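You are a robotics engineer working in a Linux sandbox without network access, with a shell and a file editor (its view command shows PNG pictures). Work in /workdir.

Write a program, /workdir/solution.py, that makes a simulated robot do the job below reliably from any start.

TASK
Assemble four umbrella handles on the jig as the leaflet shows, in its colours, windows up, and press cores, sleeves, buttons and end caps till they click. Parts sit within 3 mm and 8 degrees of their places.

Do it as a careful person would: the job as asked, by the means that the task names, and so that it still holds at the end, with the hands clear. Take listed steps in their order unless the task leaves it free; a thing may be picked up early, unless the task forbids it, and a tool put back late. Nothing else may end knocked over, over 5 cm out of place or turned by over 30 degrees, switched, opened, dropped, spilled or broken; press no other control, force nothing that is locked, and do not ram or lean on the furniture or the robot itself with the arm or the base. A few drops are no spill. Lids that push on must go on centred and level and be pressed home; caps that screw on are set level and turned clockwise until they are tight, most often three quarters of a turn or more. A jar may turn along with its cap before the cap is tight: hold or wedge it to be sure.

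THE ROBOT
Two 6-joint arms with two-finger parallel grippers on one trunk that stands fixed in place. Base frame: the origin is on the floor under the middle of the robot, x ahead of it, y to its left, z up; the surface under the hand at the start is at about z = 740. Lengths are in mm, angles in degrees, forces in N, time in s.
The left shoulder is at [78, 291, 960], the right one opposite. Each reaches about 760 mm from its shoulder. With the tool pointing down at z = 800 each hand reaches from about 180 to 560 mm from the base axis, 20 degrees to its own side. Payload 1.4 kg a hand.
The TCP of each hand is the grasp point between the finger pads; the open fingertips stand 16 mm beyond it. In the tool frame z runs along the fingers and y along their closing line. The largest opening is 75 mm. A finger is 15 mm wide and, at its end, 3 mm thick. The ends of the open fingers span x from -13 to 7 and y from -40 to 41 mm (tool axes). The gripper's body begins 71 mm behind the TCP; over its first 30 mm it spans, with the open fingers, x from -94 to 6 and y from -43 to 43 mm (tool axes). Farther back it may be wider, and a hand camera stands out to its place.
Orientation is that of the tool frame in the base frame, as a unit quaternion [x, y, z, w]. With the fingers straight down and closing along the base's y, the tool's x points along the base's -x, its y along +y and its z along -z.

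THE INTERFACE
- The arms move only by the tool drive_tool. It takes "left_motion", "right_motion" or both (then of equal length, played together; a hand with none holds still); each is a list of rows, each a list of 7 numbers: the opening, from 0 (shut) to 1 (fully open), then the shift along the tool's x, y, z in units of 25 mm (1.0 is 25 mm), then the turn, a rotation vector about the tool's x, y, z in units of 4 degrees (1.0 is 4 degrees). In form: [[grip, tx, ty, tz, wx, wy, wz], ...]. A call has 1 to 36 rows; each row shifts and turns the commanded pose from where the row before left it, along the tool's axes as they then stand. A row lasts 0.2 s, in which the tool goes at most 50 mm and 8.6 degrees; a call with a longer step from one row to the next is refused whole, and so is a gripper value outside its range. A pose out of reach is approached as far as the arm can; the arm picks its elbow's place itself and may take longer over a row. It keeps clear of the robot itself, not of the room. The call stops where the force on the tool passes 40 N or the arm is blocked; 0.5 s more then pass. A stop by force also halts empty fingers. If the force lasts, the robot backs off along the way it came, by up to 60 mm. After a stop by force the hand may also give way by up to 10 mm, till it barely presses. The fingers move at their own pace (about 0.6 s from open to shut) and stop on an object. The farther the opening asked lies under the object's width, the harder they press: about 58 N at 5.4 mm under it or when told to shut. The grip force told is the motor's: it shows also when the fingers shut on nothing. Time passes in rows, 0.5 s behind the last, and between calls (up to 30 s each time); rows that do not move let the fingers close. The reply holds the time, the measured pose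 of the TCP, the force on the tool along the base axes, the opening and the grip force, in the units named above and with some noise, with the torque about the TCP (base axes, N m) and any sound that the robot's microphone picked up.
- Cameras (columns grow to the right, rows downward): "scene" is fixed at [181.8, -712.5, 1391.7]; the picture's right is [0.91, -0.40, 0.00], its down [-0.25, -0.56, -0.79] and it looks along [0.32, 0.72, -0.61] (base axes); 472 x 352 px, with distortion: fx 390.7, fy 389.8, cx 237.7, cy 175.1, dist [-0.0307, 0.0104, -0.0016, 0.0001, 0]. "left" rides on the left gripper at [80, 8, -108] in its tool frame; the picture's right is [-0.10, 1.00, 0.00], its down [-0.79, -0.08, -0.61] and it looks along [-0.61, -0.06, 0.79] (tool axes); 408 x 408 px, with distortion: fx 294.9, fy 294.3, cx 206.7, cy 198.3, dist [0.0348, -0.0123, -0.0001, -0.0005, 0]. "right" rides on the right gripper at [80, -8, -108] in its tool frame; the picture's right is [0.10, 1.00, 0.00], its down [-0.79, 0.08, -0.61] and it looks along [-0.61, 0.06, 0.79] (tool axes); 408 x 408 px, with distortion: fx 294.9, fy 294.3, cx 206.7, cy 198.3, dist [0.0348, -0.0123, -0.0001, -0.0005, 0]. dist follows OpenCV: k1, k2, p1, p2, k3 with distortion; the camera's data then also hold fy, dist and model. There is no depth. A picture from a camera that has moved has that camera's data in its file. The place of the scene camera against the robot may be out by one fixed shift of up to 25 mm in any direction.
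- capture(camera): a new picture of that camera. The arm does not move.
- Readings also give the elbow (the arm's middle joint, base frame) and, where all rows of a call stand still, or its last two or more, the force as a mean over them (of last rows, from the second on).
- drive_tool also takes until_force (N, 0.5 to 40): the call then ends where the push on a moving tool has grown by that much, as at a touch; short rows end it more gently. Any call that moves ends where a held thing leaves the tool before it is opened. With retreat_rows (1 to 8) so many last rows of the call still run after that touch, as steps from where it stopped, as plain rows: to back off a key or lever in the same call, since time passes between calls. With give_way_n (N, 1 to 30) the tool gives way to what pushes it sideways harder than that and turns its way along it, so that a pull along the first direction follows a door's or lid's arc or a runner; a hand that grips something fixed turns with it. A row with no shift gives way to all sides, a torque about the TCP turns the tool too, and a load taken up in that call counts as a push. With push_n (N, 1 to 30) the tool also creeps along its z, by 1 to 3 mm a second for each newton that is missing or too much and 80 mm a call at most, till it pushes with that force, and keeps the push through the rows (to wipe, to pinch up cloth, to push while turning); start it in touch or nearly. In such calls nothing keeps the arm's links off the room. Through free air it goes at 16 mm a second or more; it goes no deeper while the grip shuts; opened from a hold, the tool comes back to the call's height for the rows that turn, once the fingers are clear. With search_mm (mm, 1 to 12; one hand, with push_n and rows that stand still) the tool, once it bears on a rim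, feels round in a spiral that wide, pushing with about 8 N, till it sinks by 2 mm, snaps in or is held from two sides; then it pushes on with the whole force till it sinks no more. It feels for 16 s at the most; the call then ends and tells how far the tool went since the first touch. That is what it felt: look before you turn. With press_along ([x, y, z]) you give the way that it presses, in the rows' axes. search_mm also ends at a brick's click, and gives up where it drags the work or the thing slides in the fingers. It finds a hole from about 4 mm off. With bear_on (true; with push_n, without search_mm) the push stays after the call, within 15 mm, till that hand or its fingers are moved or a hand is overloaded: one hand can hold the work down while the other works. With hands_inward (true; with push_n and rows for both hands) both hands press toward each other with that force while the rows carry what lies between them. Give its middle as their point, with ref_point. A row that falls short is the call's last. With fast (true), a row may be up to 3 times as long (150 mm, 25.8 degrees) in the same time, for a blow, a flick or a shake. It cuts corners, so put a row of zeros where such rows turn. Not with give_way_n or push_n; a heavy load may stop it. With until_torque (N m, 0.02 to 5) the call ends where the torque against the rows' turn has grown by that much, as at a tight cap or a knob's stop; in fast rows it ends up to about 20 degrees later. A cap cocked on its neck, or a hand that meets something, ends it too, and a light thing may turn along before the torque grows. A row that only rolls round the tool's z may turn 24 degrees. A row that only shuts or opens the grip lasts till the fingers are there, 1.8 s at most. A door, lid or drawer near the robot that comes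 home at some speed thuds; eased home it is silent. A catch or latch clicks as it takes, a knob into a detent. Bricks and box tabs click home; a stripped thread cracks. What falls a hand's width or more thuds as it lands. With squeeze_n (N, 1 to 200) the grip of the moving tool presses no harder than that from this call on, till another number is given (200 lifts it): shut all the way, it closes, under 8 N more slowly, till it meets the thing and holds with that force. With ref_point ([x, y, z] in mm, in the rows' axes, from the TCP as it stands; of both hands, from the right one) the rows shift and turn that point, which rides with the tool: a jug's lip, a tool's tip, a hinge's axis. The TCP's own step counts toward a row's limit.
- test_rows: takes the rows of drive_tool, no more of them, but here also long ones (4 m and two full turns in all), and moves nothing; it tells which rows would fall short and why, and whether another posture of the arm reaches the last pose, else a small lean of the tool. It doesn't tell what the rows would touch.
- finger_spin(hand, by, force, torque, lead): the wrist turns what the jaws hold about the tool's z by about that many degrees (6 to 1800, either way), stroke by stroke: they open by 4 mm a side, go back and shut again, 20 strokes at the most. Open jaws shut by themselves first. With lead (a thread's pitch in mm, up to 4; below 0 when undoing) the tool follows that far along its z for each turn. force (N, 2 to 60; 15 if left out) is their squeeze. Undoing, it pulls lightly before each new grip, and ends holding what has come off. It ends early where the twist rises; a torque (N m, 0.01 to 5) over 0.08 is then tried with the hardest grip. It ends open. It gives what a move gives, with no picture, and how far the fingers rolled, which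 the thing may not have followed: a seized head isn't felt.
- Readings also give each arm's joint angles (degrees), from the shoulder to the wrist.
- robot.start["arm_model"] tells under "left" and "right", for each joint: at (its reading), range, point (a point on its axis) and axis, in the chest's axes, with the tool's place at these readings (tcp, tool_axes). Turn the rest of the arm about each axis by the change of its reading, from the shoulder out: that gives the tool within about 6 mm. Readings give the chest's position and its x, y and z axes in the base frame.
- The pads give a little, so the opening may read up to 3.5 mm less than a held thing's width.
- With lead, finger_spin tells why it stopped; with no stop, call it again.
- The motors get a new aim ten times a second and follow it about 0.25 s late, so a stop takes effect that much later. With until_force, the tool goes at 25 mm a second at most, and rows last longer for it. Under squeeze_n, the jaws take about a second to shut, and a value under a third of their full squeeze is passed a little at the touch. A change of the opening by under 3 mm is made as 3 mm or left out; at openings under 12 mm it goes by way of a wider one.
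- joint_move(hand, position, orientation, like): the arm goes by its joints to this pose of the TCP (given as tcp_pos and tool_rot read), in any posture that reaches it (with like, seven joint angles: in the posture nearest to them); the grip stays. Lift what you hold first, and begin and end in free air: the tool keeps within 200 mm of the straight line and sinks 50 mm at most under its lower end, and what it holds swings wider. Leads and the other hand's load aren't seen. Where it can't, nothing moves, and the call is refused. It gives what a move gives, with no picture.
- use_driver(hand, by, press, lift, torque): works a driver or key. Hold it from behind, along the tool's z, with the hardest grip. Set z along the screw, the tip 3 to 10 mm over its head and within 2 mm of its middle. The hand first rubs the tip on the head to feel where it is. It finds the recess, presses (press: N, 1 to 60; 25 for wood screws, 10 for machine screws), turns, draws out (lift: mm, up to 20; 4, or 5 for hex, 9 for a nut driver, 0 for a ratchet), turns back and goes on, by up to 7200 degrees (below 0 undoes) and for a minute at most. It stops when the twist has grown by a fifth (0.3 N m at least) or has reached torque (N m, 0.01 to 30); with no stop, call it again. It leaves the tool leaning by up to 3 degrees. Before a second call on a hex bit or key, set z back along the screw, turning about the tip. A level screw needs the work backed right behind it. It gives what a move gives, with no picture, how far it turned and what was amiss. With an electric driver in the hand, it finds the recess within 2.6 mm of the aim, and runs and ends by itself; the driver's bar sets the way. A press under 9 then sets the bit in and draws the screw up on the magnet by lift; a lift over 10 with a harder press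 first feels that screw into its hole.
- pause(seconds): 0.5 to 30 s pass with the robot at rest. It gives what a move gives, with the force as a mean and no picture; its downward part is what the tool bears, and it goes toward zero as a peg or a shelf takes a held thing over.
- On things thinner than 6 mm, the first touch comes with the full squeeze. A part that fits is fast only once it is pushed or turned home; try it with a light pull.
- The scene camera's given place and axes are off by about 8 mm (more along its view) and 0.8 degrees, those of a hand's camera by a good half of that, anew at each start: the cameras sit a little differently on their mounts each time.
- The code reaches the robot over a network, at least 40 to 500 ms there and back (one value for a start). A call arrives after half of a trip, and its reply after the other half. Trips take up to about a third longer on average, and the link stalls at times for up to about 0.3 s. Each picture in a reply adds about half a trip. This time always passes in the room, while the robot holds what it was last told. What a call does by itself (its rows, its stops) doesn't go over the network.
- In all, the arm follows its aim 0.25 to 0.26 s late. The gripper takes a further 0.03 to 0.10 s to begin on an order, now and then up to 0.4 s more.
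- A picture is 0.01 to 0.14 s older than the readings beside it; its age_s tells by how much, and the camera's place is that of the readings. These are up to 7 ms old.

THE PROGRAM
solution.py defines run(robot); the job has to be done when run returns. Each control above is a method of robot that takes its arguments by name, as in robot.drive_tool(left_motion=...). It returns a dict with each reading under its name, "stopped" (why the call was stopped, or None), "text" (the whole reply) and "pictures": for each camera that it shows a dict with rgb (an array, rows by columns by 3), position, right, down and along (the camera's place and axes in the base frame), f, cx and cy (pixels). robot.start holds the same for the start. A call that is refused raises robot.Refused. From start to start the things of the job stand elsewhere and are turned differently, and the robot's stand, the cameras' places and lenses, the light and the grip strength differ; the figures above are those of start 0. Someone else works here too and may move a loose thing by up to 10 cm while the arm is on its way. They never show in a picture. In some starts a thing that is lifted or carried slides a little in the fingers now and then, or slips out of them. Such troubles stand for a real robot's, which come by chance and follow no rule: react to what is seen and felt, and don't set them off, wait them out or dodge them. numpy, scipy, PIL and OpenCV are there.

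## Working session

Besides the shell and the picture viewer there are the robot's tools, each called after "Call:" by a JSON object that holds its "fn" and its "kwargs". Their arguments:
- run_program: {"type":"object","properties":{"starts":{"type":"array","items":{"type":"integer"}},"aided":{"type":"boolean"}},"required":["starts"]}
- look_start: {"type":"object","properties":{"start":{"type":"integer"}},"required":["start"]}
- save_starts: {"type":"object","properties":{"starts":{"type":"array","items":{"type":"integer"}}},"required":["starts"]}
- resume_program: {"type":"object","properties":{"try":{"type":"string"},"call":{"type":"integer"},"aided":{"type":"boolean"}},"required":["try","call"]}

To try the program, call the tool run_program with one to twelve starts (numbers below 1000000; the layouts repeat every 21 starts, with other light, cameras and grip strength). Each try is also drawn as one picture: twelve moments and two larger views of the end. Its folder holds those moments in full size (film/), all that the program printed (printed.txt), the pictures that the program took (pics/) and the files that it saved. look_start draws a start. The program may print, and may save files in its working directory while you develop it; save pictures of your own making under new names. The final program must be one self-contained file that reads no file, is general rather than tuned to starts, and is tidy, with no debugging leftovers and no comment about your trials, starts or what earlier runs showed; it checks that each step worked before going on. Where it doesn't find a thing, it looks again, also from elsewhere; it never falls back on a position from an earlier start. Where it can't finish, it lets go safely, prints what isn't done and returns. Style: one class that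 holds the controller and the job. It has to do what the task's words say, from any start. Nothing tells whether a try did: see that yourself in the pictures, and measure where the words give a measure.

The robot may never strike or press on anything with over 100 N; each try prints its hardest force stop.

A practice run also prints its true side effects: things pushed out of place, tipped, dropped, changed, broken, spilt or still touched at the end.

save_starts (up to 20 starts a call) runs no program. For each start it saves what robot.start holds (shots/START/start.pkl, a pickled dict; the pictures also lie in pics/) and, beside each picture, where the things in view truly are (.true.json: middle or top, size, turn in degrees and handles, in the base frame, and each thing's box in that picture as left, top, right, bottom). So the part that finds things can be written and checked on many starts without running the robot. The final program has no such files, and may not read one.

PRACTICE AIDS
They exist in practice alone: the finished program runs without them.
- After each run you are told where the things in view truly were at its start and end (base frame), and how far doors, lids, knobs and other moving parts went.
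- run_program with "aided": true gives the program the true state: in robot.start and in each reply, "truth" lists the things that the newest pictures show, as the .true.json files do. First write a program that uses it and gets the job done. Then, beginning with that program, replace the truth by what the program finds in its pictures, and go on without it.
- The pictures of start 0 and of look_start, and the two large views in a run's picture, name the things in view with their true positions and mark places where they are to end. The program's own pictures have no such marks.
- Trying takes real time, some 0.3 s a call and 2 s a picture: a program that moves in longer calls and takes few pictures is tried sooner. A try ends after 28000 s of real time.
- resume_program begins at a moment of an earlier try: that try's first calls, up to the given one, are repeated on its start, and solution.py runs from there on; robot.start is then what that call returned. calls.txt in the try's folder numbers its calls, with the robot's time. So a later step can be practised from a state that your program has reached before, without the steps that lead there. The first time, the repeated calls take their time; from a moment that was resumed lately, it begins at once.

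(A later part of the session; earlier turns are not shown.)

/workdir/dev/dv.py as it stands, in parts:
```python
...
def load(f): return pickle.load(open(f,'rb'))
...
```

```bash
cd /workdir; cat src/g_plan.py src/h_handle.py
```

```text
    # ------------------------------------------------------------------------------ choosing grasps

    def seat(self, kind, slot, back=0.):
        return self.jig @ shift(y=PEGS[slot]) @ shift(*(kind.seat - back * kind.way))

    def way_up(self, hand, poses):
        """How the tool leaves poses, for each mm of height: straight up if the arm reaches so, else along the fingers."""
        upright = self.angles(hand, shift(z=55) @ poses)[1] > -1
        return np.where(upright[..., None], (0., 0, 1), poses[..., :3, 2] / np.minimum(poses[..., 2:3, 2], -.4))

    def crowding(self, hand, poses, openings, scene):
        """The cost of how near to other things the hand comes at poses and on its way down to them."""
        points = hand_points(openings) @ np.swapaxes(poses[:, :3, :3], 1, 2) + poses[:, None, :3, 3]
        gaps = distance(points + np.multiply.outer((0, 11, 24), self.way_up(hand, poses)[:, None]), scene)
        worst = (gaps - np.minimum(.05 * (16 - SKIN[:, 2]), 5)).min((0, 2))
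        return np.where(worst < -2, np.inf, .3 * np.maximum(0, 3.5 - worst) ** 2 + 6 * np.maximum(0, -worst))

    def awkwardness(self, hand, poses):
        """The cost of tool poses for an arm: near its limits, near the trunk, or leaning sideways."""
        low = np.minimum(poses[..., 2, :] @ (100, 0, -116, 1), poses[..., 2, :] @ (-94, 0, -68, 1)) < TABLE + 5
        costs, possible = np.full(low.shape, np.inf), ~low & (poses[..., 2, 2] < -.4) & (np.abs(poses[..., 2, 1]) < .62)
        poses = poses[possible]
        backed = [self.angles(hand, pose)[1] for pose in (poses, shift(z=45) @ poses, poses @ shift(z=-50))]
        room = np.minimum(backed[0], np.maximum(backed[1] + 4, backed[2] + 2))
        camera, body = poses @ (80, 0, -108, 1), poses @ (-38, 0, -53, 1)
        gaps = [norm(np.maximum(centre[:, [0, 2]] - TRUNK_EDGE, 0), axis=1) - radius for centre, radius in ((camera, 29), (body, 77))]
        gap = np.min(gaps + [norm(camera[:, :2] - base_of(hand)[:2, 3], axis=1) - 87], axis=0)
        cost = (np.maximum(14 - room, 0) / 8) ** 2 + (np.maximum(30 - gap, 0) / 10) ** 2 + (poses[:, 2, 1] / .33) ** 2
        costs[possible] = np.where((room < 1) | (gap < 8), np.inf, cost)
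        return costs

    def distrust(self, poses):
        """The cost of tool poses that are like those of grasps which came to nothing."""
        return sum(8 * np.exp(-(((poses - failure)[:, :3] / (.4, .4, .4, 15)) ** 2).sum((1, 2))) for failure in self.failures)

    def plan(self, thing, grasps, targets, extra=0.):
        """The cheapest of some grasps that takes a thing to one of the target poses, or None."""
        scene, best, limit = self.surroundings(thing), None, 60.
        for hand, symmetry in product(HANDS, grasps.symmetries):
            start = thing.pose @ symmetry
            poses = start @ grasps.poses
            costs = grasps.costs + self.awkwardness(hand, poses) + self.distrust(poses)
            for batch in np.array_split(np.argsort(costs), len(costs) // 200 + 1):
                batch = batch[costs[batch] + np.min(extra) < limit]
                if not len(batch):
                    break
                crowding = np.array([self.crowding(hand, poses[batch], grasps.widths[batch] + play, scene) + (14 - play) / 5
                                     for play in (14, 8)])
                for cost, narrow, number in sorted(zip(costs[batch] + crowding.min(0), crowding.argmin(0), batch)):
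                    if cost + np.min(extra) >= limit:
                        break
                    ends, width = targets @ grasps.poses[number], grasps.widths[number]
                    totals = cost + self.awkwardness(hand, ends) + extra
                    rows = np.argsort(totals)[:3]
                    if totals[rows[0]] < limit:
                        total = (totals[rows] + self.crowding(hand, shift(z=4) @ ends[rows], width + 8, scene)).min()
                        if total < limit:
                            limit, best = total - .1, Record(cost=total, hand=hand, symmetry=symmetry, start=start, width=width,
                                                             grasp=grasps.poses[number], opening=width + 14 - 6 * narrow)
        return best

    def in_the_way(self, place, margin=0.):
        """Whether a place is where the handles will be, or behind them."""
        x, y, _ = apply(inv(self.jig), place)
        return -122 - margin < x < 140 and abs(y) < 160 + margin

    def shortlist(self, places, rest, grasps, goals, extra):
        """The best poses for a part that lies so at one of some places, with the cost of taking it on to a goal."""
        poses = np.array([shift(*place[:2], TABLE) @ turn('z', yaw) @ rest for place in places for yaw in range(-180, 180, 15)])
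        onward = np.full(len(poses), 30.)
        for hand, symmetry in product(HANDS, grasps.symmetries[:4]):
            heights = (rest @ symmetry @ grasps.poses)[:, 2]
            usable = np.flatnonzero((heights[:, 2] < -.62) & (np.abs(heights[:, 1]) < .4) & (heights @ (0, 0, 16, 1) > 3))
            costs = grasps.costs[usable] + (self.awkwardness(hand, goals[:, None] @ grasps.poses[usable]) + extra[:, None]).min(0)
            for cost, number in sorted(zip(costs, usable))[:6]:
                if cost < onward.min() + 3:
                    onward = np.minimum(onward, cost + self.awkwardness(hand, poses @ symmetry @ grasps.poses[number]))
        best = np.argsort(onward + self.chance.uniform(0, 2, len(poses)))[:150]
        return poses[best], onward[best]

    def stopovers(self, thing, slot):
        """Poses on the bare table for a thing, and the cost of going on from each: upright ones, then ones as it lies now."""
        kind, scene = thing.kind, self.surroundings(thing)
        room = 3 * cv2.distanceTransform(np.pad(self.bare, 1), cv2.DIST_L2, 3)[1:-1, 1:-1]
        need = 26 + .45 * np.sqrt(kind.area[1])
        ring = need * np.vstack([arc(0, radius, count=12)[:, [1, 2, 0]] for radius in (.3, .65, 1)])
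        places = [place for place in CELLS[:150:9, ::9][room[:150:9, ::9] > .7 * need]
                  if not self.in_the_way(place, need - 15) and distance(place + ring, scene).min() > 4]
        if not places:
            raise RuntimeError('there is no room on the table')
        poses, onward = self.shortlist(places, kind.rests[0], kind.fitting, self.seat(kind, slot, kind.short)[None], np.zeros(1))
        targets = np.vstack([poses @ inv(kind.rests[0]) @ tilt for tilt in kind.tilts])
        extra = np.concatenate([onward] + [onward + 3] * (len(kind.tilts) - 1))
        rest = frame(thing.pose[:3, :3])
        rest[2, 3] = -apply(rest, np.vstack(kind.shape.solids))[:, 2].min()
        if max((rest @ symmetry)[2, 2] for symmetry in kind.grasps.symmetries) > .95:
            return (targets, extra), (poses @ turn('x', 180 * (rest[2, 2] < 0)), onward)
        poses, onward = self.shortlist(places, rest, kind.grasps, targets[::5], extra[::5])
        return (np.vstack([targets, poses]), np.r_[extra, onward + 5]), (poses, onward + 5)

    def plan_stopover(self, thing, slot):
        """The best way to put a thing down elsewhere: a plan or None, with its targets and their costs."""
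        square, rough = self.stopovers(thing, slot)
        options = [(self.plan(thing, thing.kind.grasps, *square), *square)]
        if not thing.kind.round and not (options[0][0] and options[0][0].cost < rough[1].min() + 9):
            grasps = grasp_set(rough_grasps(thing.kind.shape, thing.pose), [np.eye(4)])
            options.append((self.plan(thing, grasps, *rough), *rough))
        return min(options, key=lambda option: option[0].cost if option[0] else np.inf)

    # ------------------------------------------------------------------------------ taking and putting down

    def blockers(self, view, skip=None):
        """The planes of the held part and of the loose things near the camera, in its frame."""
        arm, planes = self.arms[view.hand], [np.zeros((0, 20, 4))]
        for thing in self.loose():
            pose = inv(arm.camera) @ arm.grip if thing is arm.held else inv(view.pose) @ thing.pose
            if thing is not skip and norm(pose[:3, 3]) < 260:
                planes.append(thing.kind.shape.planes @ inv(pose))
        return np.vstack(planes)

    def locate(self, thing, view):
        """Corrects a thing's pose by a view; gives the fit's quality."""
        guess, doubt = inv(view.pose) @ thing.pose, thing.doubt + spread(.7, .3)
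        reach = min(30, 2.5 * np.sqrt(np.trace(doubt[:3, :3])) * view.lens['f'] / guess[2, 3])
        result = fit(sharpen(view, *thing.kind.contrast), thing.kind.shape, guess, doubt, self.blockers(view, thing), reach)
        thing.pose, thing.doubt = view.pose @ result.pose, inv(inv(doubt) + result.information / 4)
        return result.quality

    def note_grip(self, hand, thing, grasp):
        """Works out how a part sits in the fingers that have just shut on it and squared it."""
        arm = self.arms[hand]
        grip = inv(self.tool(hand)) @ thing.pose
        if thing.kind.round:
            axis = grip[:3, 0]
            correction = np.cross(axis, unit(axis * (1, 0, 1)))
            turns = np.diag([.7, 1., .7]) ** 2 + 9 * np.outer(axis, axis)
        else:
            correction = np.cross(grip[:3, :3] @ grasp[:3, 1], (0, 1, 0))
            turns = np.diag([.8, 1.5, .8]) ** 2
        grip[:3, :3] = cv2.Rodrigues(correction)[0] @ grip[:3, :3]
        grip[1, 3] = inv(grasp)[1, 3]
        doubt, back = spread([1.2, .35, 1.2], 0), adjoint(frame(grip[:3, :3].T))
        doubt[3:, 3:] = turns
        arm.held, arm.grip, arm.grip_quality = thing, grip, .6
        arm.first_grip, arm.grip_doubt = grip, back @ doubt @ back.T

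    def check_grip(self, view):
        """Corrects where the held part sits in the fingers, also after a slide."""
        arm = self.arms[view.hand]
        if arm.gap < 4:
            raise RuntimeError('the %s has slipped out of the fingers' % arm.held.kind.name)
        kind, guess = arm.held.kind, inv(arm.camera) @ arm.first_grip
        sharp = sharpen(view, *kind.contrast)
        result = fit(sharp, kind.shape, guess, arm.grip_doubt, widths=(2.5, 2, 1.4, 1, 1), start=inv(arm.camera) @ arm.grip)
        if result.quality < .8 * arm.grip_quality:
            back = adjoint(frame(arm.grip[:3, :3].T))
            slid = fit(sharp, kind.shape, guess, back @ spread([3, .5, 3], [1.5, 7, 1.5]) @ back.T + 4 * arm.grip_doubt,
                       reach=16, widths=(4, 3, 2, 1.4, 1, 1))
            shares = [coloured(view, option.pose, kind.patch, arm.held.colour) for option in (result, slid)]
            if slid.quality > result.quality + .12 and shares[1] > shares[0] - .02:
                result, arm.first_grip = slid, arm.camera @ slid.pose
                arm.grip_doubt = arm.grip_doubt + spread(.5, .5)
        arm.grip, arm.grip_quality = arm.camera @ result.pose, (arm.grip_quality + result.quality) / 2
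        return result.quality

    def pick(self, thing, plan, exact):
        """Takes a part; for an exact grasp the fingers have to find it as wide as it should be."""
        hand, arm, back = plan.hand, self.arms[plan.hand], adjoint(inv(plan.symmetry))
        thing.pose, thing.doubt = plan.start, back @ thing.doubt @ back.T
        self.failures.append(plan.start @ plan.grasp)
        self.make_room(hand)
        arm.opening = min(75, plan.width + 30)
        up = self.way_up(hand, plan.start @ plan.grasp)
        self.travel(hand, shift(*55 * up) @ thing.pose @ plan.grasp)
        qualities = []
        for height, opening, pace in ((26, arm.opening, .4), (2, plan.opening, .2)):
            qualities.append(self.locate(thing, self.look(hand)))
            if max(qualities) < .3:
                raise RuntimeError('the %s is not where it was seen' % thing.kind.name)
            arm.opening = opening
            self.move(hand, [shift(*height * up) @ thing.pose @ plan.grasp], pace)
        self.locate(thing, self.look(hand))
        if self.settle(hand, thing.pose @ plan.grasp, (1.2, 1, .8, 2.5, 2.5, 2.5)) > 5:
            raise RuntimeError('the fingers do not get round the ' + thing.kind.name)
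        gap = self.set_fingers(hand, 0)
        if gap < 4 or exact and not -3.5 < gap - plan.width < 1.2:
            self.set_fingers(hand, plan.opening)
            raise RuntimeError('the fingers missed the ' + thing.kind.name)
        self.note_grip(hand, thing, plan.grasp)
        self.move(hand, [shift(*35 * up) @ self.tool(hand)], .3)
        self.check_grip(self.look(hand))
        self.failures.pop()

    def let_go(self, hand):
        """Opens the fingers a little and lifts them off the part."""
        arm = self.arms[hand]
        thing, arm.held = arm.held, None
        thing.pose = self.tool(hand) @ arm.grip
        self.drive({hand: [(self.neutral(hand), 1.)]})
        self.set_fingers(hand, arm.gap + 9)
        arm.opening += 8 * thing.kind.round
        self.move(hand, [shift(*30 * self.way_up(hand, self.tool(hand))) @ self.tool(hand)], .3)

    def put_down(self, hand, targets, extra):
        """Puts the held part down at the best of some poses, or else where it came from."""
        arm = self.arms[hand]
        scene, poses = self.surroundings(arm.held), np.vstack([targets, [arm.held.pose]]) @ inv(arm.grip)
        costs = np.r_[self.awkwardness(hand, poses[:-1]) + extra, 50]
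        best = np.argsort(costs)[:15]
        goal = poses[best[np.argmin(costs[best] + np.minimum(self.crowding(hand, shift(z=1) @ poses[best], arm.gap + 9, scene), 15))]]
        self.travel(hand, shift(z=20) @ goal)
        self.move(hand, [shift(z=6) @ goal], .2)
        self.settle(hand, shift(z=5) @ goal, (3, 3, 3, 3, 3, 4), tries=2)
        self.move(hand, [shift(z=-4) @ goal], .1)
        self.let_go(hand)

    # ------------------------------------------------------------------------------ fitting

    def sight(self, hand):
        """Measures the held part and the jig in one picture."""
        view = self.look(hand)
        self.check_grip(view)
        self.sight_jig(view, self.blockers(view))

    def offset(self, hand, slot):
        """How far the held part's nose is before its place at the seat, and how far to each side."""
        arm = self.arms[hand]
        kind = arm.held.kind
        nose = apply(inv(self.seat(kind, slot)) @ self.tool(hand) @ arm.grip, kind.way * kind.nose) - kind.way * kind.nose
        return -nose @ kind.way, nose[kind.way == 0]

    def aim(self, hand, slot, back, aside=(0, 0)):
        """The tool's pose that has the held part so far before its seat."""
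        arm, place = self.arms[hand], np.zeros(3)
        place[arm.held.kind.way == 0] = aside
        return self.seat(arm.held.kind, slot, back) @ shift(*place) @ inv(arm.grip)

    def axes(self, kind):
        """The way a kind of part goes in, and the two directions across it."""
        return np.array([kind.way, *np.eye(3)[kind.way == 0]]) @ self.jig[:3, :3].T

    def slide(self, hand, slot, goal):
        """Moves the tool slowly toward a pose; gives how far before its seat the held part then is."""
        if self.steer(hand, self.route(hand, [goal], 4), .1):
            raise RuntimeError('the arm met something on its way')
        return self.offset(hand, slot)[0]

    def tap(self, hand, slot):
        """Moves the held part straight on till a little beyond where it meets its mate."""
        kind = self.arms[hand].held.kind
        length = self.offset(hand, slot)[0] - kind.entry + 5
        return self.slide(hand, slot, shift(*self.axes(kind)[0] * length) @ self.tool(hand))

    def note_touch(self, hand, excess):
        """The held part touched so much sooner than expected, so it sits that much farther along the camera's line of sight."""
        arm = self.arms[hand]
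        sight, way = (arm.grip - arm.camera)[:3, 3], self.axes(arm.held.kind)[0] @ self.tool(hand)[:3, :3]
        arm.first_grip = arm.grip = shift(*sight * np.clip(excess, -3, 3) / (sight @ way)) @ arm.grip
        arm.grip_doubt = spread(.15, .7)

    def enter(self, hand, slot, belief):
        """Feels the held part into its mate, each time where that is likeliest after the misses so far."""
        arm = self.arms[hand]
        kind = arm.held.kind

        def passes(aside):
            return 1 / (1 + (norm((ASIDES - aside[..., None, :]) / kind.play, axis=-1) / .9) ** 6)

        nose, inside = shift(*kind.way * kind.nose), kind.entry - min(3.2, .65 * kind.entry)
        for attempt in range(12):
            aside = ASIDES[np.argmax(passes(ASIDES) @ belief)]
            self.move(hand, [self.aim(hand, slot, kind.entry + 3, aside)], .2)
            for _ in range(1 + (attempt == 0)):
                if attempt % 3 == 0:
                    self.sight(hand)
                self.settle(hand, self.aim(hand, slot, kind.entry + 2, aside) @ arm.grip @ nose, kind.tolerance, arm.grip @ nose, 3)
            places = [self.offset(hand, slot)[1]]
            left = self.tap(hand, slot)
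            places.append(self.offset(hand, slot)[1])
            if left > inside or kind.name == 'button':
                self.nudge(hand, self.axes(kind), 2.2, 1.3)
            places = np.array([np.mean(places, axis=0), places[1], self.offset(hand, slot)[1]])
            belief *= np.prod(1 - .55 * passes(places), axis=0)
            if self.offset(hand, slot)[0] < inside:
                return aside
            if kind.name == 'catch' and attempt == 0:
                self.note_touch(hand, .7 * (left - kind.entry))
        raise RuntimeError('the %s does not go in' % kind.name)

    def advance(self, hand, slot, aside):
        """Slides the held part on as far as it goes, a sleeve riding high over the catch; tells whether it is at its seat."""
        kind, left, stalls = self.arms[hand].held.kind, self.offset(hand, slot)[0], 0
        while left > kind.short + 2.5 and stalls < 5:
            place = aside + np.array([.8 * (0, 0, 1, -1, 0)[stalls], kind.lift * (1 + .6 * stalls) * (left > 11)])
            before, left = left, self.slide(hand, slot, self.aim(hand, slot, max(left - 8, kind.short - 2), place))
            if left > max(before - 2, kind.short + 2.5):
                self.nudge(hand, self.axes(kind), 2.5 + .5 * stalls, 1.5 + 1.5 * stalls)
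                left = self.offset(hand, slot)[0]
            if left > max(before - 1.5, kind.short + 2.5):
                stalls += 1
                if kind.lift and left > 6:
                    left = min(left, self.slide(hand, slot, self.aim(hand, slot, left + 3, place + (0, 1))))
        return left < kind.short + 5

    def mount(self, hand, slot):
        """Puts the held part in its place and presses it till it clicks; a catch is dropped in."""
        thing = self.arms[hand].held
        kind, clicks = thing.kind, self.clicks
        self.travel(hand, shift(z=12) @ self.aim(hand, slot, kind.clear))
        self.sight(hand)
        if kind.round:
            self.move(hand, [self.aim(hand, slot, kind.clear)], .3)
        self.move(hand, [self.aim(hand, slot, kind.entry + 9, (-12 * (kind.name == 'button'), 0))], .25)
        self.sight(hand)
        if kind.name == 'button':
            self.move(hand, [self.aim(hand, slot, kind.entry + 3, (-12, 0))], .2)
            self.note_touch(hand, self.tap(hand, slot) - kind.entry)
            self.slide(hand, slot, shift(z=4) @ self.tool(hand))
        belief = (1 + ((ASIDES - kind.aside) ** 2).sum(1) / 2) ** -2.5
        for _ in range(3):
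            if self.advance(hand, slot, self.enter(hand, slot, belief)):
                if kind.name == 'catch' or self.clicks > clicks or self.press(hand, self.axes(kind)):
                    break
        else:
            raise RuntimeError('the %s does not go home' % kind.name)
        if kind.name != 'catch':
            self.note_fitted(thing, slot)
        self.let_go(hand)
        if kind.name == 'catch':
            self.check_catch(hand, thing, slot)
            self.note_fitted(thing, slot)

    def note_fitted(self, thing, slot):
        thing.slot, model = slot, plain(thing.kind.shape.solids) if thing.kind.name == 'catch' else thing.kind.shape
        self.work = combine([(np.eye(4), self.work), (shift(y=PEGS[slot]) @ shift(*thing.kind.seat), model)])

    def check_catch(self, hand, thing, slot):
        """Looks whether a catch has dropped to its seat, and taps it down if it stands too high."""
        for _ in range(3):
            view, seat = self.look(hand), self.seat(thing.kind, slot)
            self.sight_jig(view, thing.kind.shape.planes @ inv(inv(view.pose) @ seat))
            sharp, core = sharpen(view, *thing.kind.contrast), self.work.planes @ inv(inv(view.pose) @ self.jig)
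            result = max((fit(sharp, thing.kind.shape, inv(view.pose) @ self.seat(thing.kind, slot, height), spread([.5, .7, 1.5], 2), core)
                          for height in (0, 3, 6, 9, 12)), key=lambda result: result.quality)
            height = apply(inv(self.seat(thing.kind, slot)), (view.pose @ result.pose)[:3, 3])[2]
            if coloured(view, result.pose, thing.kind.patch[-1:], 'beige') < .25:
                raise RuntimeError('the catch is not in its slot')
            if height < 2.5:
                return
            self.set_fingers(hand, 0)
            rotation = frame(self.tool(hand)[:3, :3])
            for above, pace in ((height + 17, .25), (10, .1), (42, .3)):
                self.move(hand, [pinch(rotation, apply(seat, (0, 0, above)))], pace)
            self.set_fingers(hand, 40)
        raise RuntimeError('the catch does not go down')
```

```bash
cd /workdir; cat src/i_job.py dev/ex.py dev/dv.py build.py
```

```text
    # ------------------------------------------------------------------------------ the job

    def shift_aside(self, thing, slot, direct=None):
        """Puts a thing upright on the bare table, unless taking it straight to the jig is easier; tells whether it did."""
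        plan, targets, extra = self.plan_stopover(thing, slot)
        if direct and (plan is None or direct.cost < plan.cost + 4):
            return False
        if plan is None:
            raise RuntimeError('no hand can take the ' + thing.kind.name)
        self.pick(thing, plan, False)
        self.put_down(plan.hand, targets, extra)
        return True

    def recover(self):
        """Puts down what a hand holds, and lifts both hands clear."""
        for hand, arm in self.arms.items():
            if arm.held and (arm.held.slot is not None or self.set_fingers(hand, 0) < 4):
                arm.held.pose, arm.held = frame(None, np.r_[self.tool(hand)[:2, 3], TABLE + 10]), None
            if arm.held:
                slot = min(range(4), key=lambda slot: norm(self.offset(hand, slot)[1]))
                left, aside = self.offset(hand, slot)
                if left < arm.held.kind.clear and norm(aside) < 15:
                    self.move(hand, [self.aim(hand, slot, arm.held.kind.clear, aside)], .2)
                self.put_down(hand, *self.stopovers(arm.held, slot)[0])
            self.move(hand, [self.above(hand, self.tool(hand))], .4)

    def persist(self, step, tries):
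        """Repeats a step till it reports that it is done, recovering after each trouble; tells whether it got done."""
        for _ in range(tries):
            try:
                if step():
                    return True
            except (RuntimeError, self.robot.Refused) as trouble:
                print('Trying again:', trouble)
                for _ in range(3):
                    with suppress(RuntimeError, self.robot.Refused):
                        self.recover()
                        break
                else:
                    raise
        return False

    def find_all(self):
        self.survey()
        for thing in self.loose():
            if thing.score < .6:
                self.inspect(thing)
        return not any(self.wanted(kind, colour) for kind in self.kinds.values() for colour in kind.colours)

    def clear_jig(self):
        """Moves away the catches and buttons that the handles would cover or screen."""
        for thing in self.loose('catch') + self.loose('button'):
            if self.in_the_way(thing.pose[:3, 3]):
                thing = self.inspect(thing)
                if thing and self.in_the_way(thing.pose[:3, 3]):
                    nearest = np.argmin(np.abs(PEGS - apply(inv(self.jig), thing.pose[:3, 3])[1]))
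                    self.shift_aside(thing, nearest if thing.kind.name == 'catch' else BUTTONS.index(thing.colour))
        return not any(self.in_the_way(thing.pose[:3, 3]) for thing in self.loose('catch') + self.loose('button'))

    def fitted(self, kind, slot):
        return any(thing.kind is kind and thing.slot == slot for thing in self.things)

    def fit_part(self, kind, slot):
        """One go at getting a part onto the jig; tells whether it is there."""
        if self.fitted(kind, slot):
            return True
        if not self.loose(kind.name, kind.colours[slot]):
            self.survey()
        target = self.seat(kind, slot, kind.short)[None]

        def effort(thing):
            plan = self.plan(thing, kind.fitting, target)
            return plan.cost if plan else 50 + norm((thing.pose - target[0])[:3, 3])

        things = self.loose(kind.name, kind.colours[slot])
        thing = self.inspect(min(things, key=effort)) if things else None
        if thing:
            plan = self.plan(thing, kind.fitting, target)
            if plan and plan.cost < 4 or not self.shift_aside(thing, slot, plan):
                self.pick(thing, plan, True)
                self.mount(plan.hand, slot)
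        return self.fitted(kind, slot)

    def assemble(self):
        """Does each step of the leaflet for all four handles before the next, and says what is left undone."""
        slots = list(range(4))
        try:
            self.persist(self.find_all, 3)
            for kind in self.kinds.values():
                if kind.name in ('core', 'sleeve'):
                    self.persist(self.clear_jig, 8)
                for slot in slots[:]:
                    if not self.persist(partial(self.fit_part, kind, slot), 10):
                        slots.remove(slot)
            for hand in HANDS:
                self.persist(lambda: self.park(hand) or True, 2)
        except (RuntimeError, self.robot.Refused) as trouble:
            print('Stopped:', trouble)
        missing = ['%s of handle %d' % (kind.name, slot + 1) for kind in self.kinds.values() for slot in range(4) if not self.fitted(kind, slot)]
        print('Not done: ' + ', '.join(missing) if missing else 'All four handles are assembled.')


def run(robot):
    Assembler(robot).assemble()
import sys;sys.path.insert(0,'/workdir/dev')
from dv import *
import traceback,resource
def quiet(): sys.stdout=open('out.txt','w',buffering=1)
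class Proxy:
    """counts calls, keeps truth"""
    def __init__(s,r): s.r=r; s.n=0; s.start=r.start; s.Refused=r.Refused; s.truth=r.start.get('truth') or []; s.t=0
    def __getattr__(s,k):
        f=getattr(s.r,k)
        def g(**a):
            s.n+=1; r=f(**a); s.t=r.get('time_s',s.t)
            if k=='capture': s.truth=r.get('truth') or []
            else:
                ex=[l for l in r['text'].split('\n') if l and not l.startswith(('time_s','left_','right_','chest','truth','right joints allow','left joints allow','stops so far','head pan'))]
                if ex: print('   [%d] REPLY'%s.n,' | '.join(ex)[:200])
            return r
        return g
def pd(P): return '(%.0f %.0f %.0f) yaw %.0f tilt %.0f'%(*P[:3,3],np.degrees(np.arctan2(P[1,0],P[0,0])),np.degrees(np.arccos(np.clip(P[2,2],-1,1))))
def td(t): return '%s %s %s s%.2f'%(t.colour,t.kind.name,pd(t.pose),t.score)
class X(Assembler):
    def __init__(s,robot):
        quiet(); s.last=None; Assembler.__init__(s,Proxy(robot)); pickle.dump(robot.start,open('start.pkl','wb')); s.resumed=False; s.slot=0
    def save(s,name):
        d={k:v for k,v in s.__dict__.items() if k not in('robot','reply','last','view')}; d['_n']=s.robot.n
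        pickle.dump(d,open('state_%04d.pkl'%s.robot.n,'wb')); print('== %s  call %d t %.0f cpu %.0f MB %d'%(name,s.robot.n,s.robot.t,time.process_time(),resource.getrusage(0).ru_maxrss//1024))
    @classmethod
    def restore(cls,robot,f):
        quiet(); s=cls.__new__(cls); s.last=None; d=load(f); s.robot=Proxy(robot); s.robot.n=d.pop('_n'); s.__dict__.update(d); s.resumed=True
        K=part_kinds()
        for k in K: s.kinds[k].__dict__.update(K[k].__dict__)
        return s
    def keep(s,name,**k):
        v=s.view; a=s.arms[v.hand]
        pickle.dump(dict(tag=name,n=v.n,h=v.hand,gap=v.gap,c=v.command,q=v.joints,truth=s.robot.truth,pose=v.pose,camera=a.camera,jig=s.jig,grip=a.grip if a.held else None,held=a.held and a.held.kind.name,table=a.table.copy(),**k),open('looks.pkl','ab'))
    def near(s,th,r=45):
        T=sorted([t for t in s.robot.truth if t['name'].endswith(th.kind.name)],key=lambda t:norm(t['centre']-th.pose[:3,3]))
        return ' | true %s (%.0f %.0f %.0f) yaw %s tilt %s'%(T[0]['name'],*T[0]['centre'],T[0].get('yaw'),T[0].get('tilt')) if T and norm(T[0]['centre']-th.pose[:3,3])<r else ' | no truth near'
    def off(s,h):
        a=s.arms[h]; o=s.offset(h,s.slot); return '%.1f (%.1f %.1f) r%s'%(o[0],*o[1],np.round(untwist(inv(s.jig)@s.tool(h)@a.grip)[3:],1))
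    # ---- logged steps
    def look(s,h):
        s.view=Assembler.look(s,h); s.view.n=s.robot.n; s.keep('look'); return s.view
    def find_all(s):
        if s.resumed: return True
        r=Assembler.find_all(s); print('FIND_ALL',r); return r
    def clear_jig(s):
        if any(s.in_the_way(t.pose[:3,3]) for t in s.loose('catch')+s.loose('button')): s.save('clear')
        return Assembler.clear_jig(s)
    def fit_part(s,kind,slot):
        if not s.fitted(kind,slot): s.slot=slot; s.save('%s %d'%(kind.name,slot))
        return Assembler.fit_part(s,kind,slot)
    def recover(s):
        print('   in',' < '.join(f.name for f in traceback.extract_tb(sys.exc_info()[2])[::-1] if 'prog.py' in f.filename),'call',s.robot.n); Assembler.recover(s)
    def find_jig(s,v):
        r=Assembler.find_jig(s,v); print('   find_jig',v.hand,r,'Q %.2f'%(s.last.quality if s.last else 0),pd(s.jig)); return r
    def take_stock(s,views):
        pickle.dump(dict(calls=[v.n for v in views],errors=s.errors,doubt=s.doubt,arms={h:(a.camera,a.table) for h,a in s.arms.items()}),open('survey_%04d.pkl'%s.robot.n,'wb'))
        Assembler.take_stock(s,views); print('STOCK call',s.robot.n,'fixtures',[('tray '+pd(f.pose)) if len(f.shape.edges) else np.round(f.shape.solids[0].mean(0)).tolist() for f in s.fixtures])
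        for t in s.loose(): print('     ',td(t))
    def inspect(s,th):
        r=Assembler.inspect(s,th); print('  inspect[%d] %s -> %s'%(s.robot.n,td(th),pd(r.pose)+' s%.2f'%r.score+s.near(r) if r else 'NONE'+s.near(th,130))); return r
    def shift_aside(s,th,slot,direct=None):
        print('  stage? %s direct %s'%(td(th),direct and '%s %.1f'%(direct.hand,direct.cost))); r=Assembler.shift_aside(s,th,slot,direct)
        if r: print('  STAGED',td(th),'call',s.robot.n)
        return r
    def pick(s,th,plan,exact):
        print('  pick[%d] %s cost %.1f w %.1f open %.1f'%(s.robot.n,plan.hand,plan.cost,plan.width,plan.opening),np.round(untwist(plan.grasp@DOWN),1),'tool',np.round(untwist(plan.start@plan.grasp@DOWN)[3:])); Assembler.pick(s,th,plan,exact)
    def mount(s,h,slot):
        print('  mount[%d]'%s.robot.n); th=s.arms[h].held; Assembler.mount(s,h,slot); print('  MOUNTED',th.kind.name,slot,'clicks',s.clicks)
    def enter(s,h,slot,b):
        r=Assembler.enter(s,h,slot,b); print('  entered[%d]'%s.robot.n,r); return r
    def settle(s,h,*a,**k):
        n=s.robot.n; r=Assembler.settle(s,h,*a,**k); print('   settle %.2f in %d'%(r,s.robot.n-n)); return r
    def press(s,h,d):
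        p=s.tool(h)[:3,3]; r=Assembler.press(s,h,d); print('  press[%d]'%s.robot.n,r,'at',s.force,'of %.1f'%norm(s.strongest(h,s.arms[h].joints,d,0)),s.tool(h)[:3,3]-p); return r
    def slide(s,h,slot,goal):
        o=s.off(h); r=Assembler.slide(s,h,slot,goal); print('   slide',o,'->',s.off(h)); return r
    def nudge(s,h,*a): Assembler.nudge(s,h,*a); print('   nudge',a[1:],s.off(h) if s.arms[h].held else '')
    def note_touch(s,h,e): print('   touch %.2f'%e); Assembler.note_touch(s,h,e)
    def locate(s,th,v):
        P=th.pose; q=Assembler.locate(s,th,v); print('   locate[%d] %s Q %.2f'%(v.n,th.kind.name,q),untwist(inv(P)@th.pose),s.near(th)); s.keep('loc',kind=th.kind.name,thing=th.pose); return q
    def check_grip(s,v):
        a=s.arms[v.hand]; P=a.first_grip; q=Assembler.check_grip(s,v); print('   grip[%d] gap %.1f Q %.2f'%(v.n,a.gap,q),untwist(inv(P)@a.grip),'' if P is a.first_grip else 'SLID'); s.keep('grip'); return q
    def sight_jig(s,v,b=None):
        P=inv(v.pose)@s.jig; s.last=None; r=Assembler.sight_jig(s,v,b); print('   jig[%d]'%v.n,r,'Q %.2f'%(s.last.quality if s.last else 0),untwist(inv(P)@inv(v.pose)@s.jig)); s.keep('jig'); return r
    def check_catch(s,h,th,slot):
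        try: Assembler.check_catch(s,h,th,slot)
        finally: print('  catch check[%d]'%s.robot.n,s.near(Record(kind=th.kind,pose=s.seat(th.kind,slot))))
def go(robot,resume=None,cls=X):
    s=cls.restore(robot,resume) if resume else cls(robot)
    try: s.assemble(); s.save('end')
    except Exception: traceback.print_exc(file=sys.stdout)
import os; os.environ["OPENBLAS_NUM_THREADS"]="1"
import sys,pickle,glob,inspect,time
from prog import *
cv2.setNumThreads(1)
np.set_printoptions(precision=2,suppress=True,linewidth=200)
def load(f): return pickle.load(open(f,'rb'))
def campose(p): return frame(Rotation.from_matrix(np.c_[p['right'],p['down'],p['along']]).as_matrix(),p['position'])
NOM={'right':twist([80.37,-8.28,-107.76,-30.58,-27.75,81.13]),'left':twist([78.79,7.66,-107.94,-28.45,-31.37,91.8])}
def draw(v,items,s=2,gamma=True,crop=None,size=None):
    im=v.lens['rgb'][:,:,::-1]
    if gamma: im=(255*(im/255.)**.6).astype(np.uint8)
    im=cv2.resize(np.ascontiguousarray(im),None,fx=s,fy=s,interpolation=cv2.INTER_CUBIC)
    for it in items:
        T,m=it[:2]; col=it[2] if len(it)>2 else (0,255,0)
        e=visible(v,T,m,it[3] if len(it)>3 else None)[0]
        for u in project(v.lens,apply(T,e[:,:3])): cv2.circle(im,tuple(np.round(((u+.5)*s-.5)*16).astype(int)),11,col,-1,cv2.LINE_AA,4)
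    if size:
        c=project(v.lens,items[0][0][:3,3]) if crop is None else np.array(crop)
        im=cv2.getRectSubPix(im,(size,size),tuple(map(float,c*s)))
    return np.ascontiguousarray(im[::-1,::-1])
def grid(ims,cols):
    H=max(i.shape[0] for i in ims);W=max(i.shape[1] for i in ims);o=np.zeros((H*((len(ims)+cols-1)//cols),W*cols,3),np.uint8)
    for k,i in enumerate(ims): o[k//cols*H:k//cols*H+i.shape[0],k%cols*W:k%cols*W+i.shape[1]]=i
    return o
def label(im,t): cv2.putText(im,t,(3,13),0,.45,(0,0,0),3); cv2.putText(im,t,(3,13),0,.45,(0,255,255),1); return im
def shapefit(items,build,fixed=(),widths=(2,1.5,1,1,1),sd=1.,par=None):
    """items: dict(v,T,T0,cov,[blk]); optimises poses T and the keyword parameters of build"""
    p0={k:v.default for k,v in inspect.signature(build).parameters.items()}; p0.update(par or {}); par=dict(p0); names=[k for k in par if k not in fixed]; N=len(names)
    for w in widths:
        m=build(**par); ms=[build(**{**par,k:par[k]+1e-3}) for k in names]
        H=np.eye(N)/sd**2; g=np.array([p0[k]-par[k] for k in names])/sd**2; back=[]; allr=[]
        for d in items:
            v,T=d['v'],d['T']; e,ix=visible(v,T,m,d.get('blk'))
            if len(e)<8: continue
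            u,n,Jp=outline(v,T,e); r,q=match(v,u,n,w); Js=[]
            for m2 in ms:
                if len(m2.edges)!=len(m.edges): Js.append(0*r); continue
                de=(m2.edges-m.edges)[ix]/1e-3; dirn=(e[:,:3]-m.edges[ix,:3])/np.where(e[:,6:7]==0,1,e[:,6:7])
                Js.append((Jp[:,:3]*(de[:,:3]+dirn*de[:,6:7])).sum(1))
            Js=np.stack(Js,1); ww=e[:,7]*q/(1+(2*r/w)**2)/(.7*w)**2; I=inv(d['cov'])
            A=Jp.T@(Jp*ww[:,None])+I; B=Jp.T@(Js*ww[:,None]); b=Jp.T@(ww*r)+I@untwist(inv(T)@d['T0'])
            H+=Js.T@(Js*ww[:,None])-B.T@inv(A)@B; g+=Js.T@(ww*r)-B.T@inv(A)@b; back.append((d,A,B,b)); allr.append(np.c_[ix,r,q])
            d['Q']=e[:,7]@(q*np.exp(-.5*(r/.8)**2))/e[:,7].sum()
        s=np.linalg.solve(H,g)
        for k,x in zip(names,s): par[k]+=x
        for d,A,B,b in back: d['T']=d['T']@twist(np.linalg.solve(A,b-B@s))
    print(', '.join('%s=%.2f'%(k,par[k]) for k in par)); print('  sd',np.sqrt(np.diag(inv(H)))); print('  Q',np.percentile([d.get('Q',0) for d in items],[0,10,50,90]))
    return par,np.vstack(allr)
import json
def looks(run,s):
    L=[]
    with open(glob.glob(f'/workdir/runs/{run}_start{s}')[0]+'/looks.pkl','rb') as f:
        while True:
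            try: L.append(pickle.load(f)); L[-1]['dir']=f'/workdir/runs/{run}_start{s}'
            except EOFError: break
    P=sorted([f[:-4] for f in glob.glob(L[0]['dir']+'/pics/*.png') if '/000_' not in f],key=lambda f:int(f.split('/')[-1].split('_')[0])); N=sorted({d['n'] for d in L}); P=P[len(P)-len(N):]
    M=dict(zip(N,P))
    for d in L: d['file']=M[d['n']]
    return L
def lview(d):
    b=d['file']; assert b.endswith(d['h']); p=json.load(open(b+'.json')); p['rgb']=cv2.imread(b+'.png')[:,:,::-1].copy()
    v=prepare(p,d['table']); v.pose=d['pose']; v.hand=d['h']; v.gap=d['gap']; v.joints=d['q']; v.command=d['c']; v.n=d['n']
    F=combine([(inv(d['camera']),finger_shape(d['gap']))]); v.blockers,v.free=F.planes,~cover(v,F.solids,3); return v
def state(run,s,n):
    A=Assembler.__new__(Assembler); vars(A).update(load(f'/workdir/runs/{run}_start{s}/state_{n:04d}.pkl')); K=part_kinds()
    for k in K: vars(A.kinds[k]).update(vars(K[k]))
    return A
import glob,sys
src=''.join(open(f).read() for f in sorted(glob.glob('/workdir/src/[a-z]_*.py')))
open('/workdir/dev/prog.py','w').write(src.rstrip()+'\n')
if 'final' in sys.argv: open('/workdir/solution.py','w').write(src.rstrip()+'\n')
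```

```bash
cd /workdir; cat tmp/v1.py; cat > tmp/f1.py <<'E'
from v1 import *
MID=FRICTION.mean(0); HALF=FRICTION[0]-MID
S=[0,2,5,7,9,12,14]
D={s:load(f'runs/023_start{s}/fric.pkl') for s in S}
print([ (s,len(D[s]),sum(bool(d['stop']) for d in D[s])) for s in S])
for tag in ('dither0','dither1','dither2'):
    print(tag)
    for s in S:
        for h in HANDS:
            R=np.array([d['q']-(d['C'][-1]-MID) for d in D[s] if d['tag']==tag and d['h']==h])
            print(' ',s,h[0],'mean',R.mean(0),'sd',R.std(0))
E
python tmp/f1.py
```

```text
import sys;sys.path.insert(0,'/workdir/dev')
from dv import *
def view(f):
    d=load(f); v=prepare(d['pic'],d['table']); v.pose=d['pose']; v.blockers=finger_shape(d['gap']).planes@d['camera']; return d,v
if __name__=='__main__':
    out,s,cols,size=sys.argv[1],float(sys.argv[2]),int(sys.argv[3]),int(sys.argv[4]); ims=[]
    for pat in sys.argv[5:]:
        for f in sorted(glob.glob(pat)):
            d,v=view(f); c=project(v.lens,apply(inv(d['camera']),(0,0,12)))
            ims.append(label(draw(v,[],s,crop=c,size=size),f.split('/')[1][4:]+' '+f.split('/')[-1][4:-4]))
    cv2.imwrite(out,grid(ims,cols))
[(0, 376, 0), (2, 376, 0), (5, 376, 0), (7, 376, 0), (9, 376, 0), (12, 376, 0), (14, 376, 0)]
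dither0
  0 l mean [ 0.08 -0.01  0.03  0.01  0.13  0.1 ] sd [0.17 0.49 0.48 0.35 0.33 0.22]
  0 r mean [-0.03  0.19 -0.28 -0.08 -0.01  0.01] sd [0.19 0.46 0.34 0.33 0.34 0.33]
  2 l mean [ 0.16 -0.06  0.02  0.04  0.11  0.09] sd [0.27 0.52 0.46 0.29 0.25 0.34]
  2 r mean [ 0.04  0.29 -0.23 -0.12 -0.    0.04] sd [0.26 0.4  0.4  0.37 0.36 0.24]
  5 l mean [-0.01  0.07  0.2  -0.24  0.04 -0.04] sd [0.22 0.4  0.45 0.3  0.36 0.24]
  5 r mean [ 0.01  0.12 -0.27 -0.09 -0.06  0.01] sd [0.15 0.36 0.39 0.29 0.3  0.24]
  7 l mean [ 0.07  0.17  0.   -0.06  0.01  0.07] sd [0.26 0.4  0.28 0.26 0.33 0.28]
  7 r mean [-0.01  0.09 -0.32  0.07 -0.02 -0.01] sd [0.2  0.38 0.27 0.26 0.32 0.34]
  9 l mean [-0.04  0.05  0.07 -0.07  0.1  -0.04] sd [0.18 0.56 0.41 0.31 0.27 0.19]
  9 r mean [-0.03  0.18 -0.4   0.15 -0.06  0.  ] sd [0.15 0.41 0.36 0.37 0.24 0.38]
  12 l mean [ 0.01  0.12 -0.18  0.1   0.13 -0.11] sd [0.2  0.4  0.25 0.17 0.27 0.3 ]
  12 r mean [-0.07  0.29 -0.32 -0.09 -0.1  -0.1 ] sd [0.17 0.45 0.48 0.33 0.33 0.36]
  14 l mean [ 0.03  0.07 -0.07 -0.04  0.14 -0.01] sd [0.21 0.4  0.35 0.23 0.29 0.26]
  14 r mean [-0.04  0.3  -0.41  0.16 -0.05  0.  ] sd [0.14 0.43 0.38 0.38 0.31 0.19]
dither1
  0 l mean [ 0.12  0.03 -0.04 -0.05  0.19  0.03] sd [0.13 0.28 0.32 0.15 0.15 0.13]
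  0 r mean [ 0.04  0.32 -0.14 -0.14  0.12  0.  ] sd [0.08 0.18 0.29 0.14 0.12 0.13]
  2 l mean [ 0.11  0.12 -0.06 -0.03  0.09  0.05] sd [0.14 0.21 0.25 0.22 0.13 0.17]
  2 r mean [ 0.08  0.43 -0.2  -0.17  0.1  -0.07] sd [0.13 0.22 0.27 0.2  0.1  0.12]
  5 l mean [ 0.06 -0.02  0.25 -0.38  0.13 -0.05] sd [0.08 0.15 0.23 0.17 0.12 0.11]
  5 r mean [ 0.05  0.31 -0.08 -0.21  0.09  0.  ] sd [0.09 0.16 0.13 0.11 0.12 0.07]
  7 l mean [ 0.03  0.08  0.16 -0.15  0.03  0.02] sd [0.08 0.19 0.23 0.21 0.13 0.11]
  7 r mean [ 0.04  0.38 -0.28 -0.    0.11  0.04] sd [0.08 0.24 0.25 0.21 0.09 0.12]
  9 l mean [ 0.01  0.08  0.05 -0.14  0.09 -0.13] sd [0.11 0.23 0.27 0.22 0.09 0.15]
  9 r mean [ 0.04  0.35 -0.43  0.16 -0.    0.07] sd [0.1  0.17 0.25 0.29 0.12 0.13]
  12 l mean [ 0.02  0.06 -0.07 -0.03  0.04 -0.1 ] sd [0.07 0.18 0.29 0.15 0.11 0.13]
  12 r mean [-0.01  0.49 -0.28 -0.13  0.03 -0.1 ] sd [0.1  0.24 0.23 0.19 0.16 0.14]
  14 l mean [ 0.08  0.13  0.02 -0.15  0.15 -0.04] sd [0.08 0.18 0.22 0.13 0.09 0.11]
  14 r mean [-0.01  0.48 -0.35  0.07  0.05 -0.1 ] sd [0.09 0.26 0.3  0.21 0.13 0.11]
dither2
  0 l mean [ 0.16 -0.06  0.07 -0.03  0.12  0.  ] sd [0.21 0.63 0.51 0.33 0.43 0.31]
  0 r mean [-0.02  0.13 -0.26 -0.23 -0.01 -0.18] sd [0.24 0.35 0.56 0.48 0.48 0.36]
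  2 l mean [ 0.21  0.06 -0.07  0.06  0.06 -0.07] sd [0.31 0.56 0.55 0.45 0.35 0.38]
  2 r mean [ 0.09  0.25 -0.26 -0.29 -0.   -0.14] sd [0.26 0.46 0.41 0.37 0.45 0.28]
  5 l mean [ 0.1  -0.04  0.21 -0.29  0.08 -0.13] sd [0.24 0.46 0.46 0.34 0.38 0.32]
  5 r mean [-0.    0.13 -0.28 -0.27 -0.04 -0.13] sd [0.21 0.4  0.43 0.29 0.46 0.28]
  7 l mean [ 0.14  0.06 -0.02 -0.1  -0.05 -0.07] sd [0.26 0.5  0.38 0.39 0.38 0.33]
  7 r mean [ 0.01  0.18 -0.39 -0.12 -0.01 -0.15] sd [0.27 0.46 0.38 0.5  0.42 0.35]
  9 l mean [ 0.02 -0.06  0.06 -0.1   0.03 -0.17] sd [0.2  0.61 0.51 0.35 0.23 0.29]
  9 r mean [-0.02  0.19 -0.54 -0.02 -0.08 -0.17] sd [0.18 0.39 0.49 0.52 0.33 0.41]
  12 l mean [ 0.05  0.03 -0.19  0.07  0.02 -0.25] sd [0.19 0.52 0.38 0.37 0.31 0.34]
  12 r mean [-0.06  0.3  -0.35 -0.27 -0.08 -0.28] sd [0.26 0.46 0.47 0.37 0.48 0.39]
  14 l mean [ 0.13  0.03  0.08 -0.14  0.08 -0.14] sd [0.26 0.52 0.54 0.41 0.36 0.34]
  14 r mean [-0.04  0.36 -0.47 -0.08 -0.05 -0.19] sd [0.18 0.42 0.53 0.54 0.43 0.26]
```

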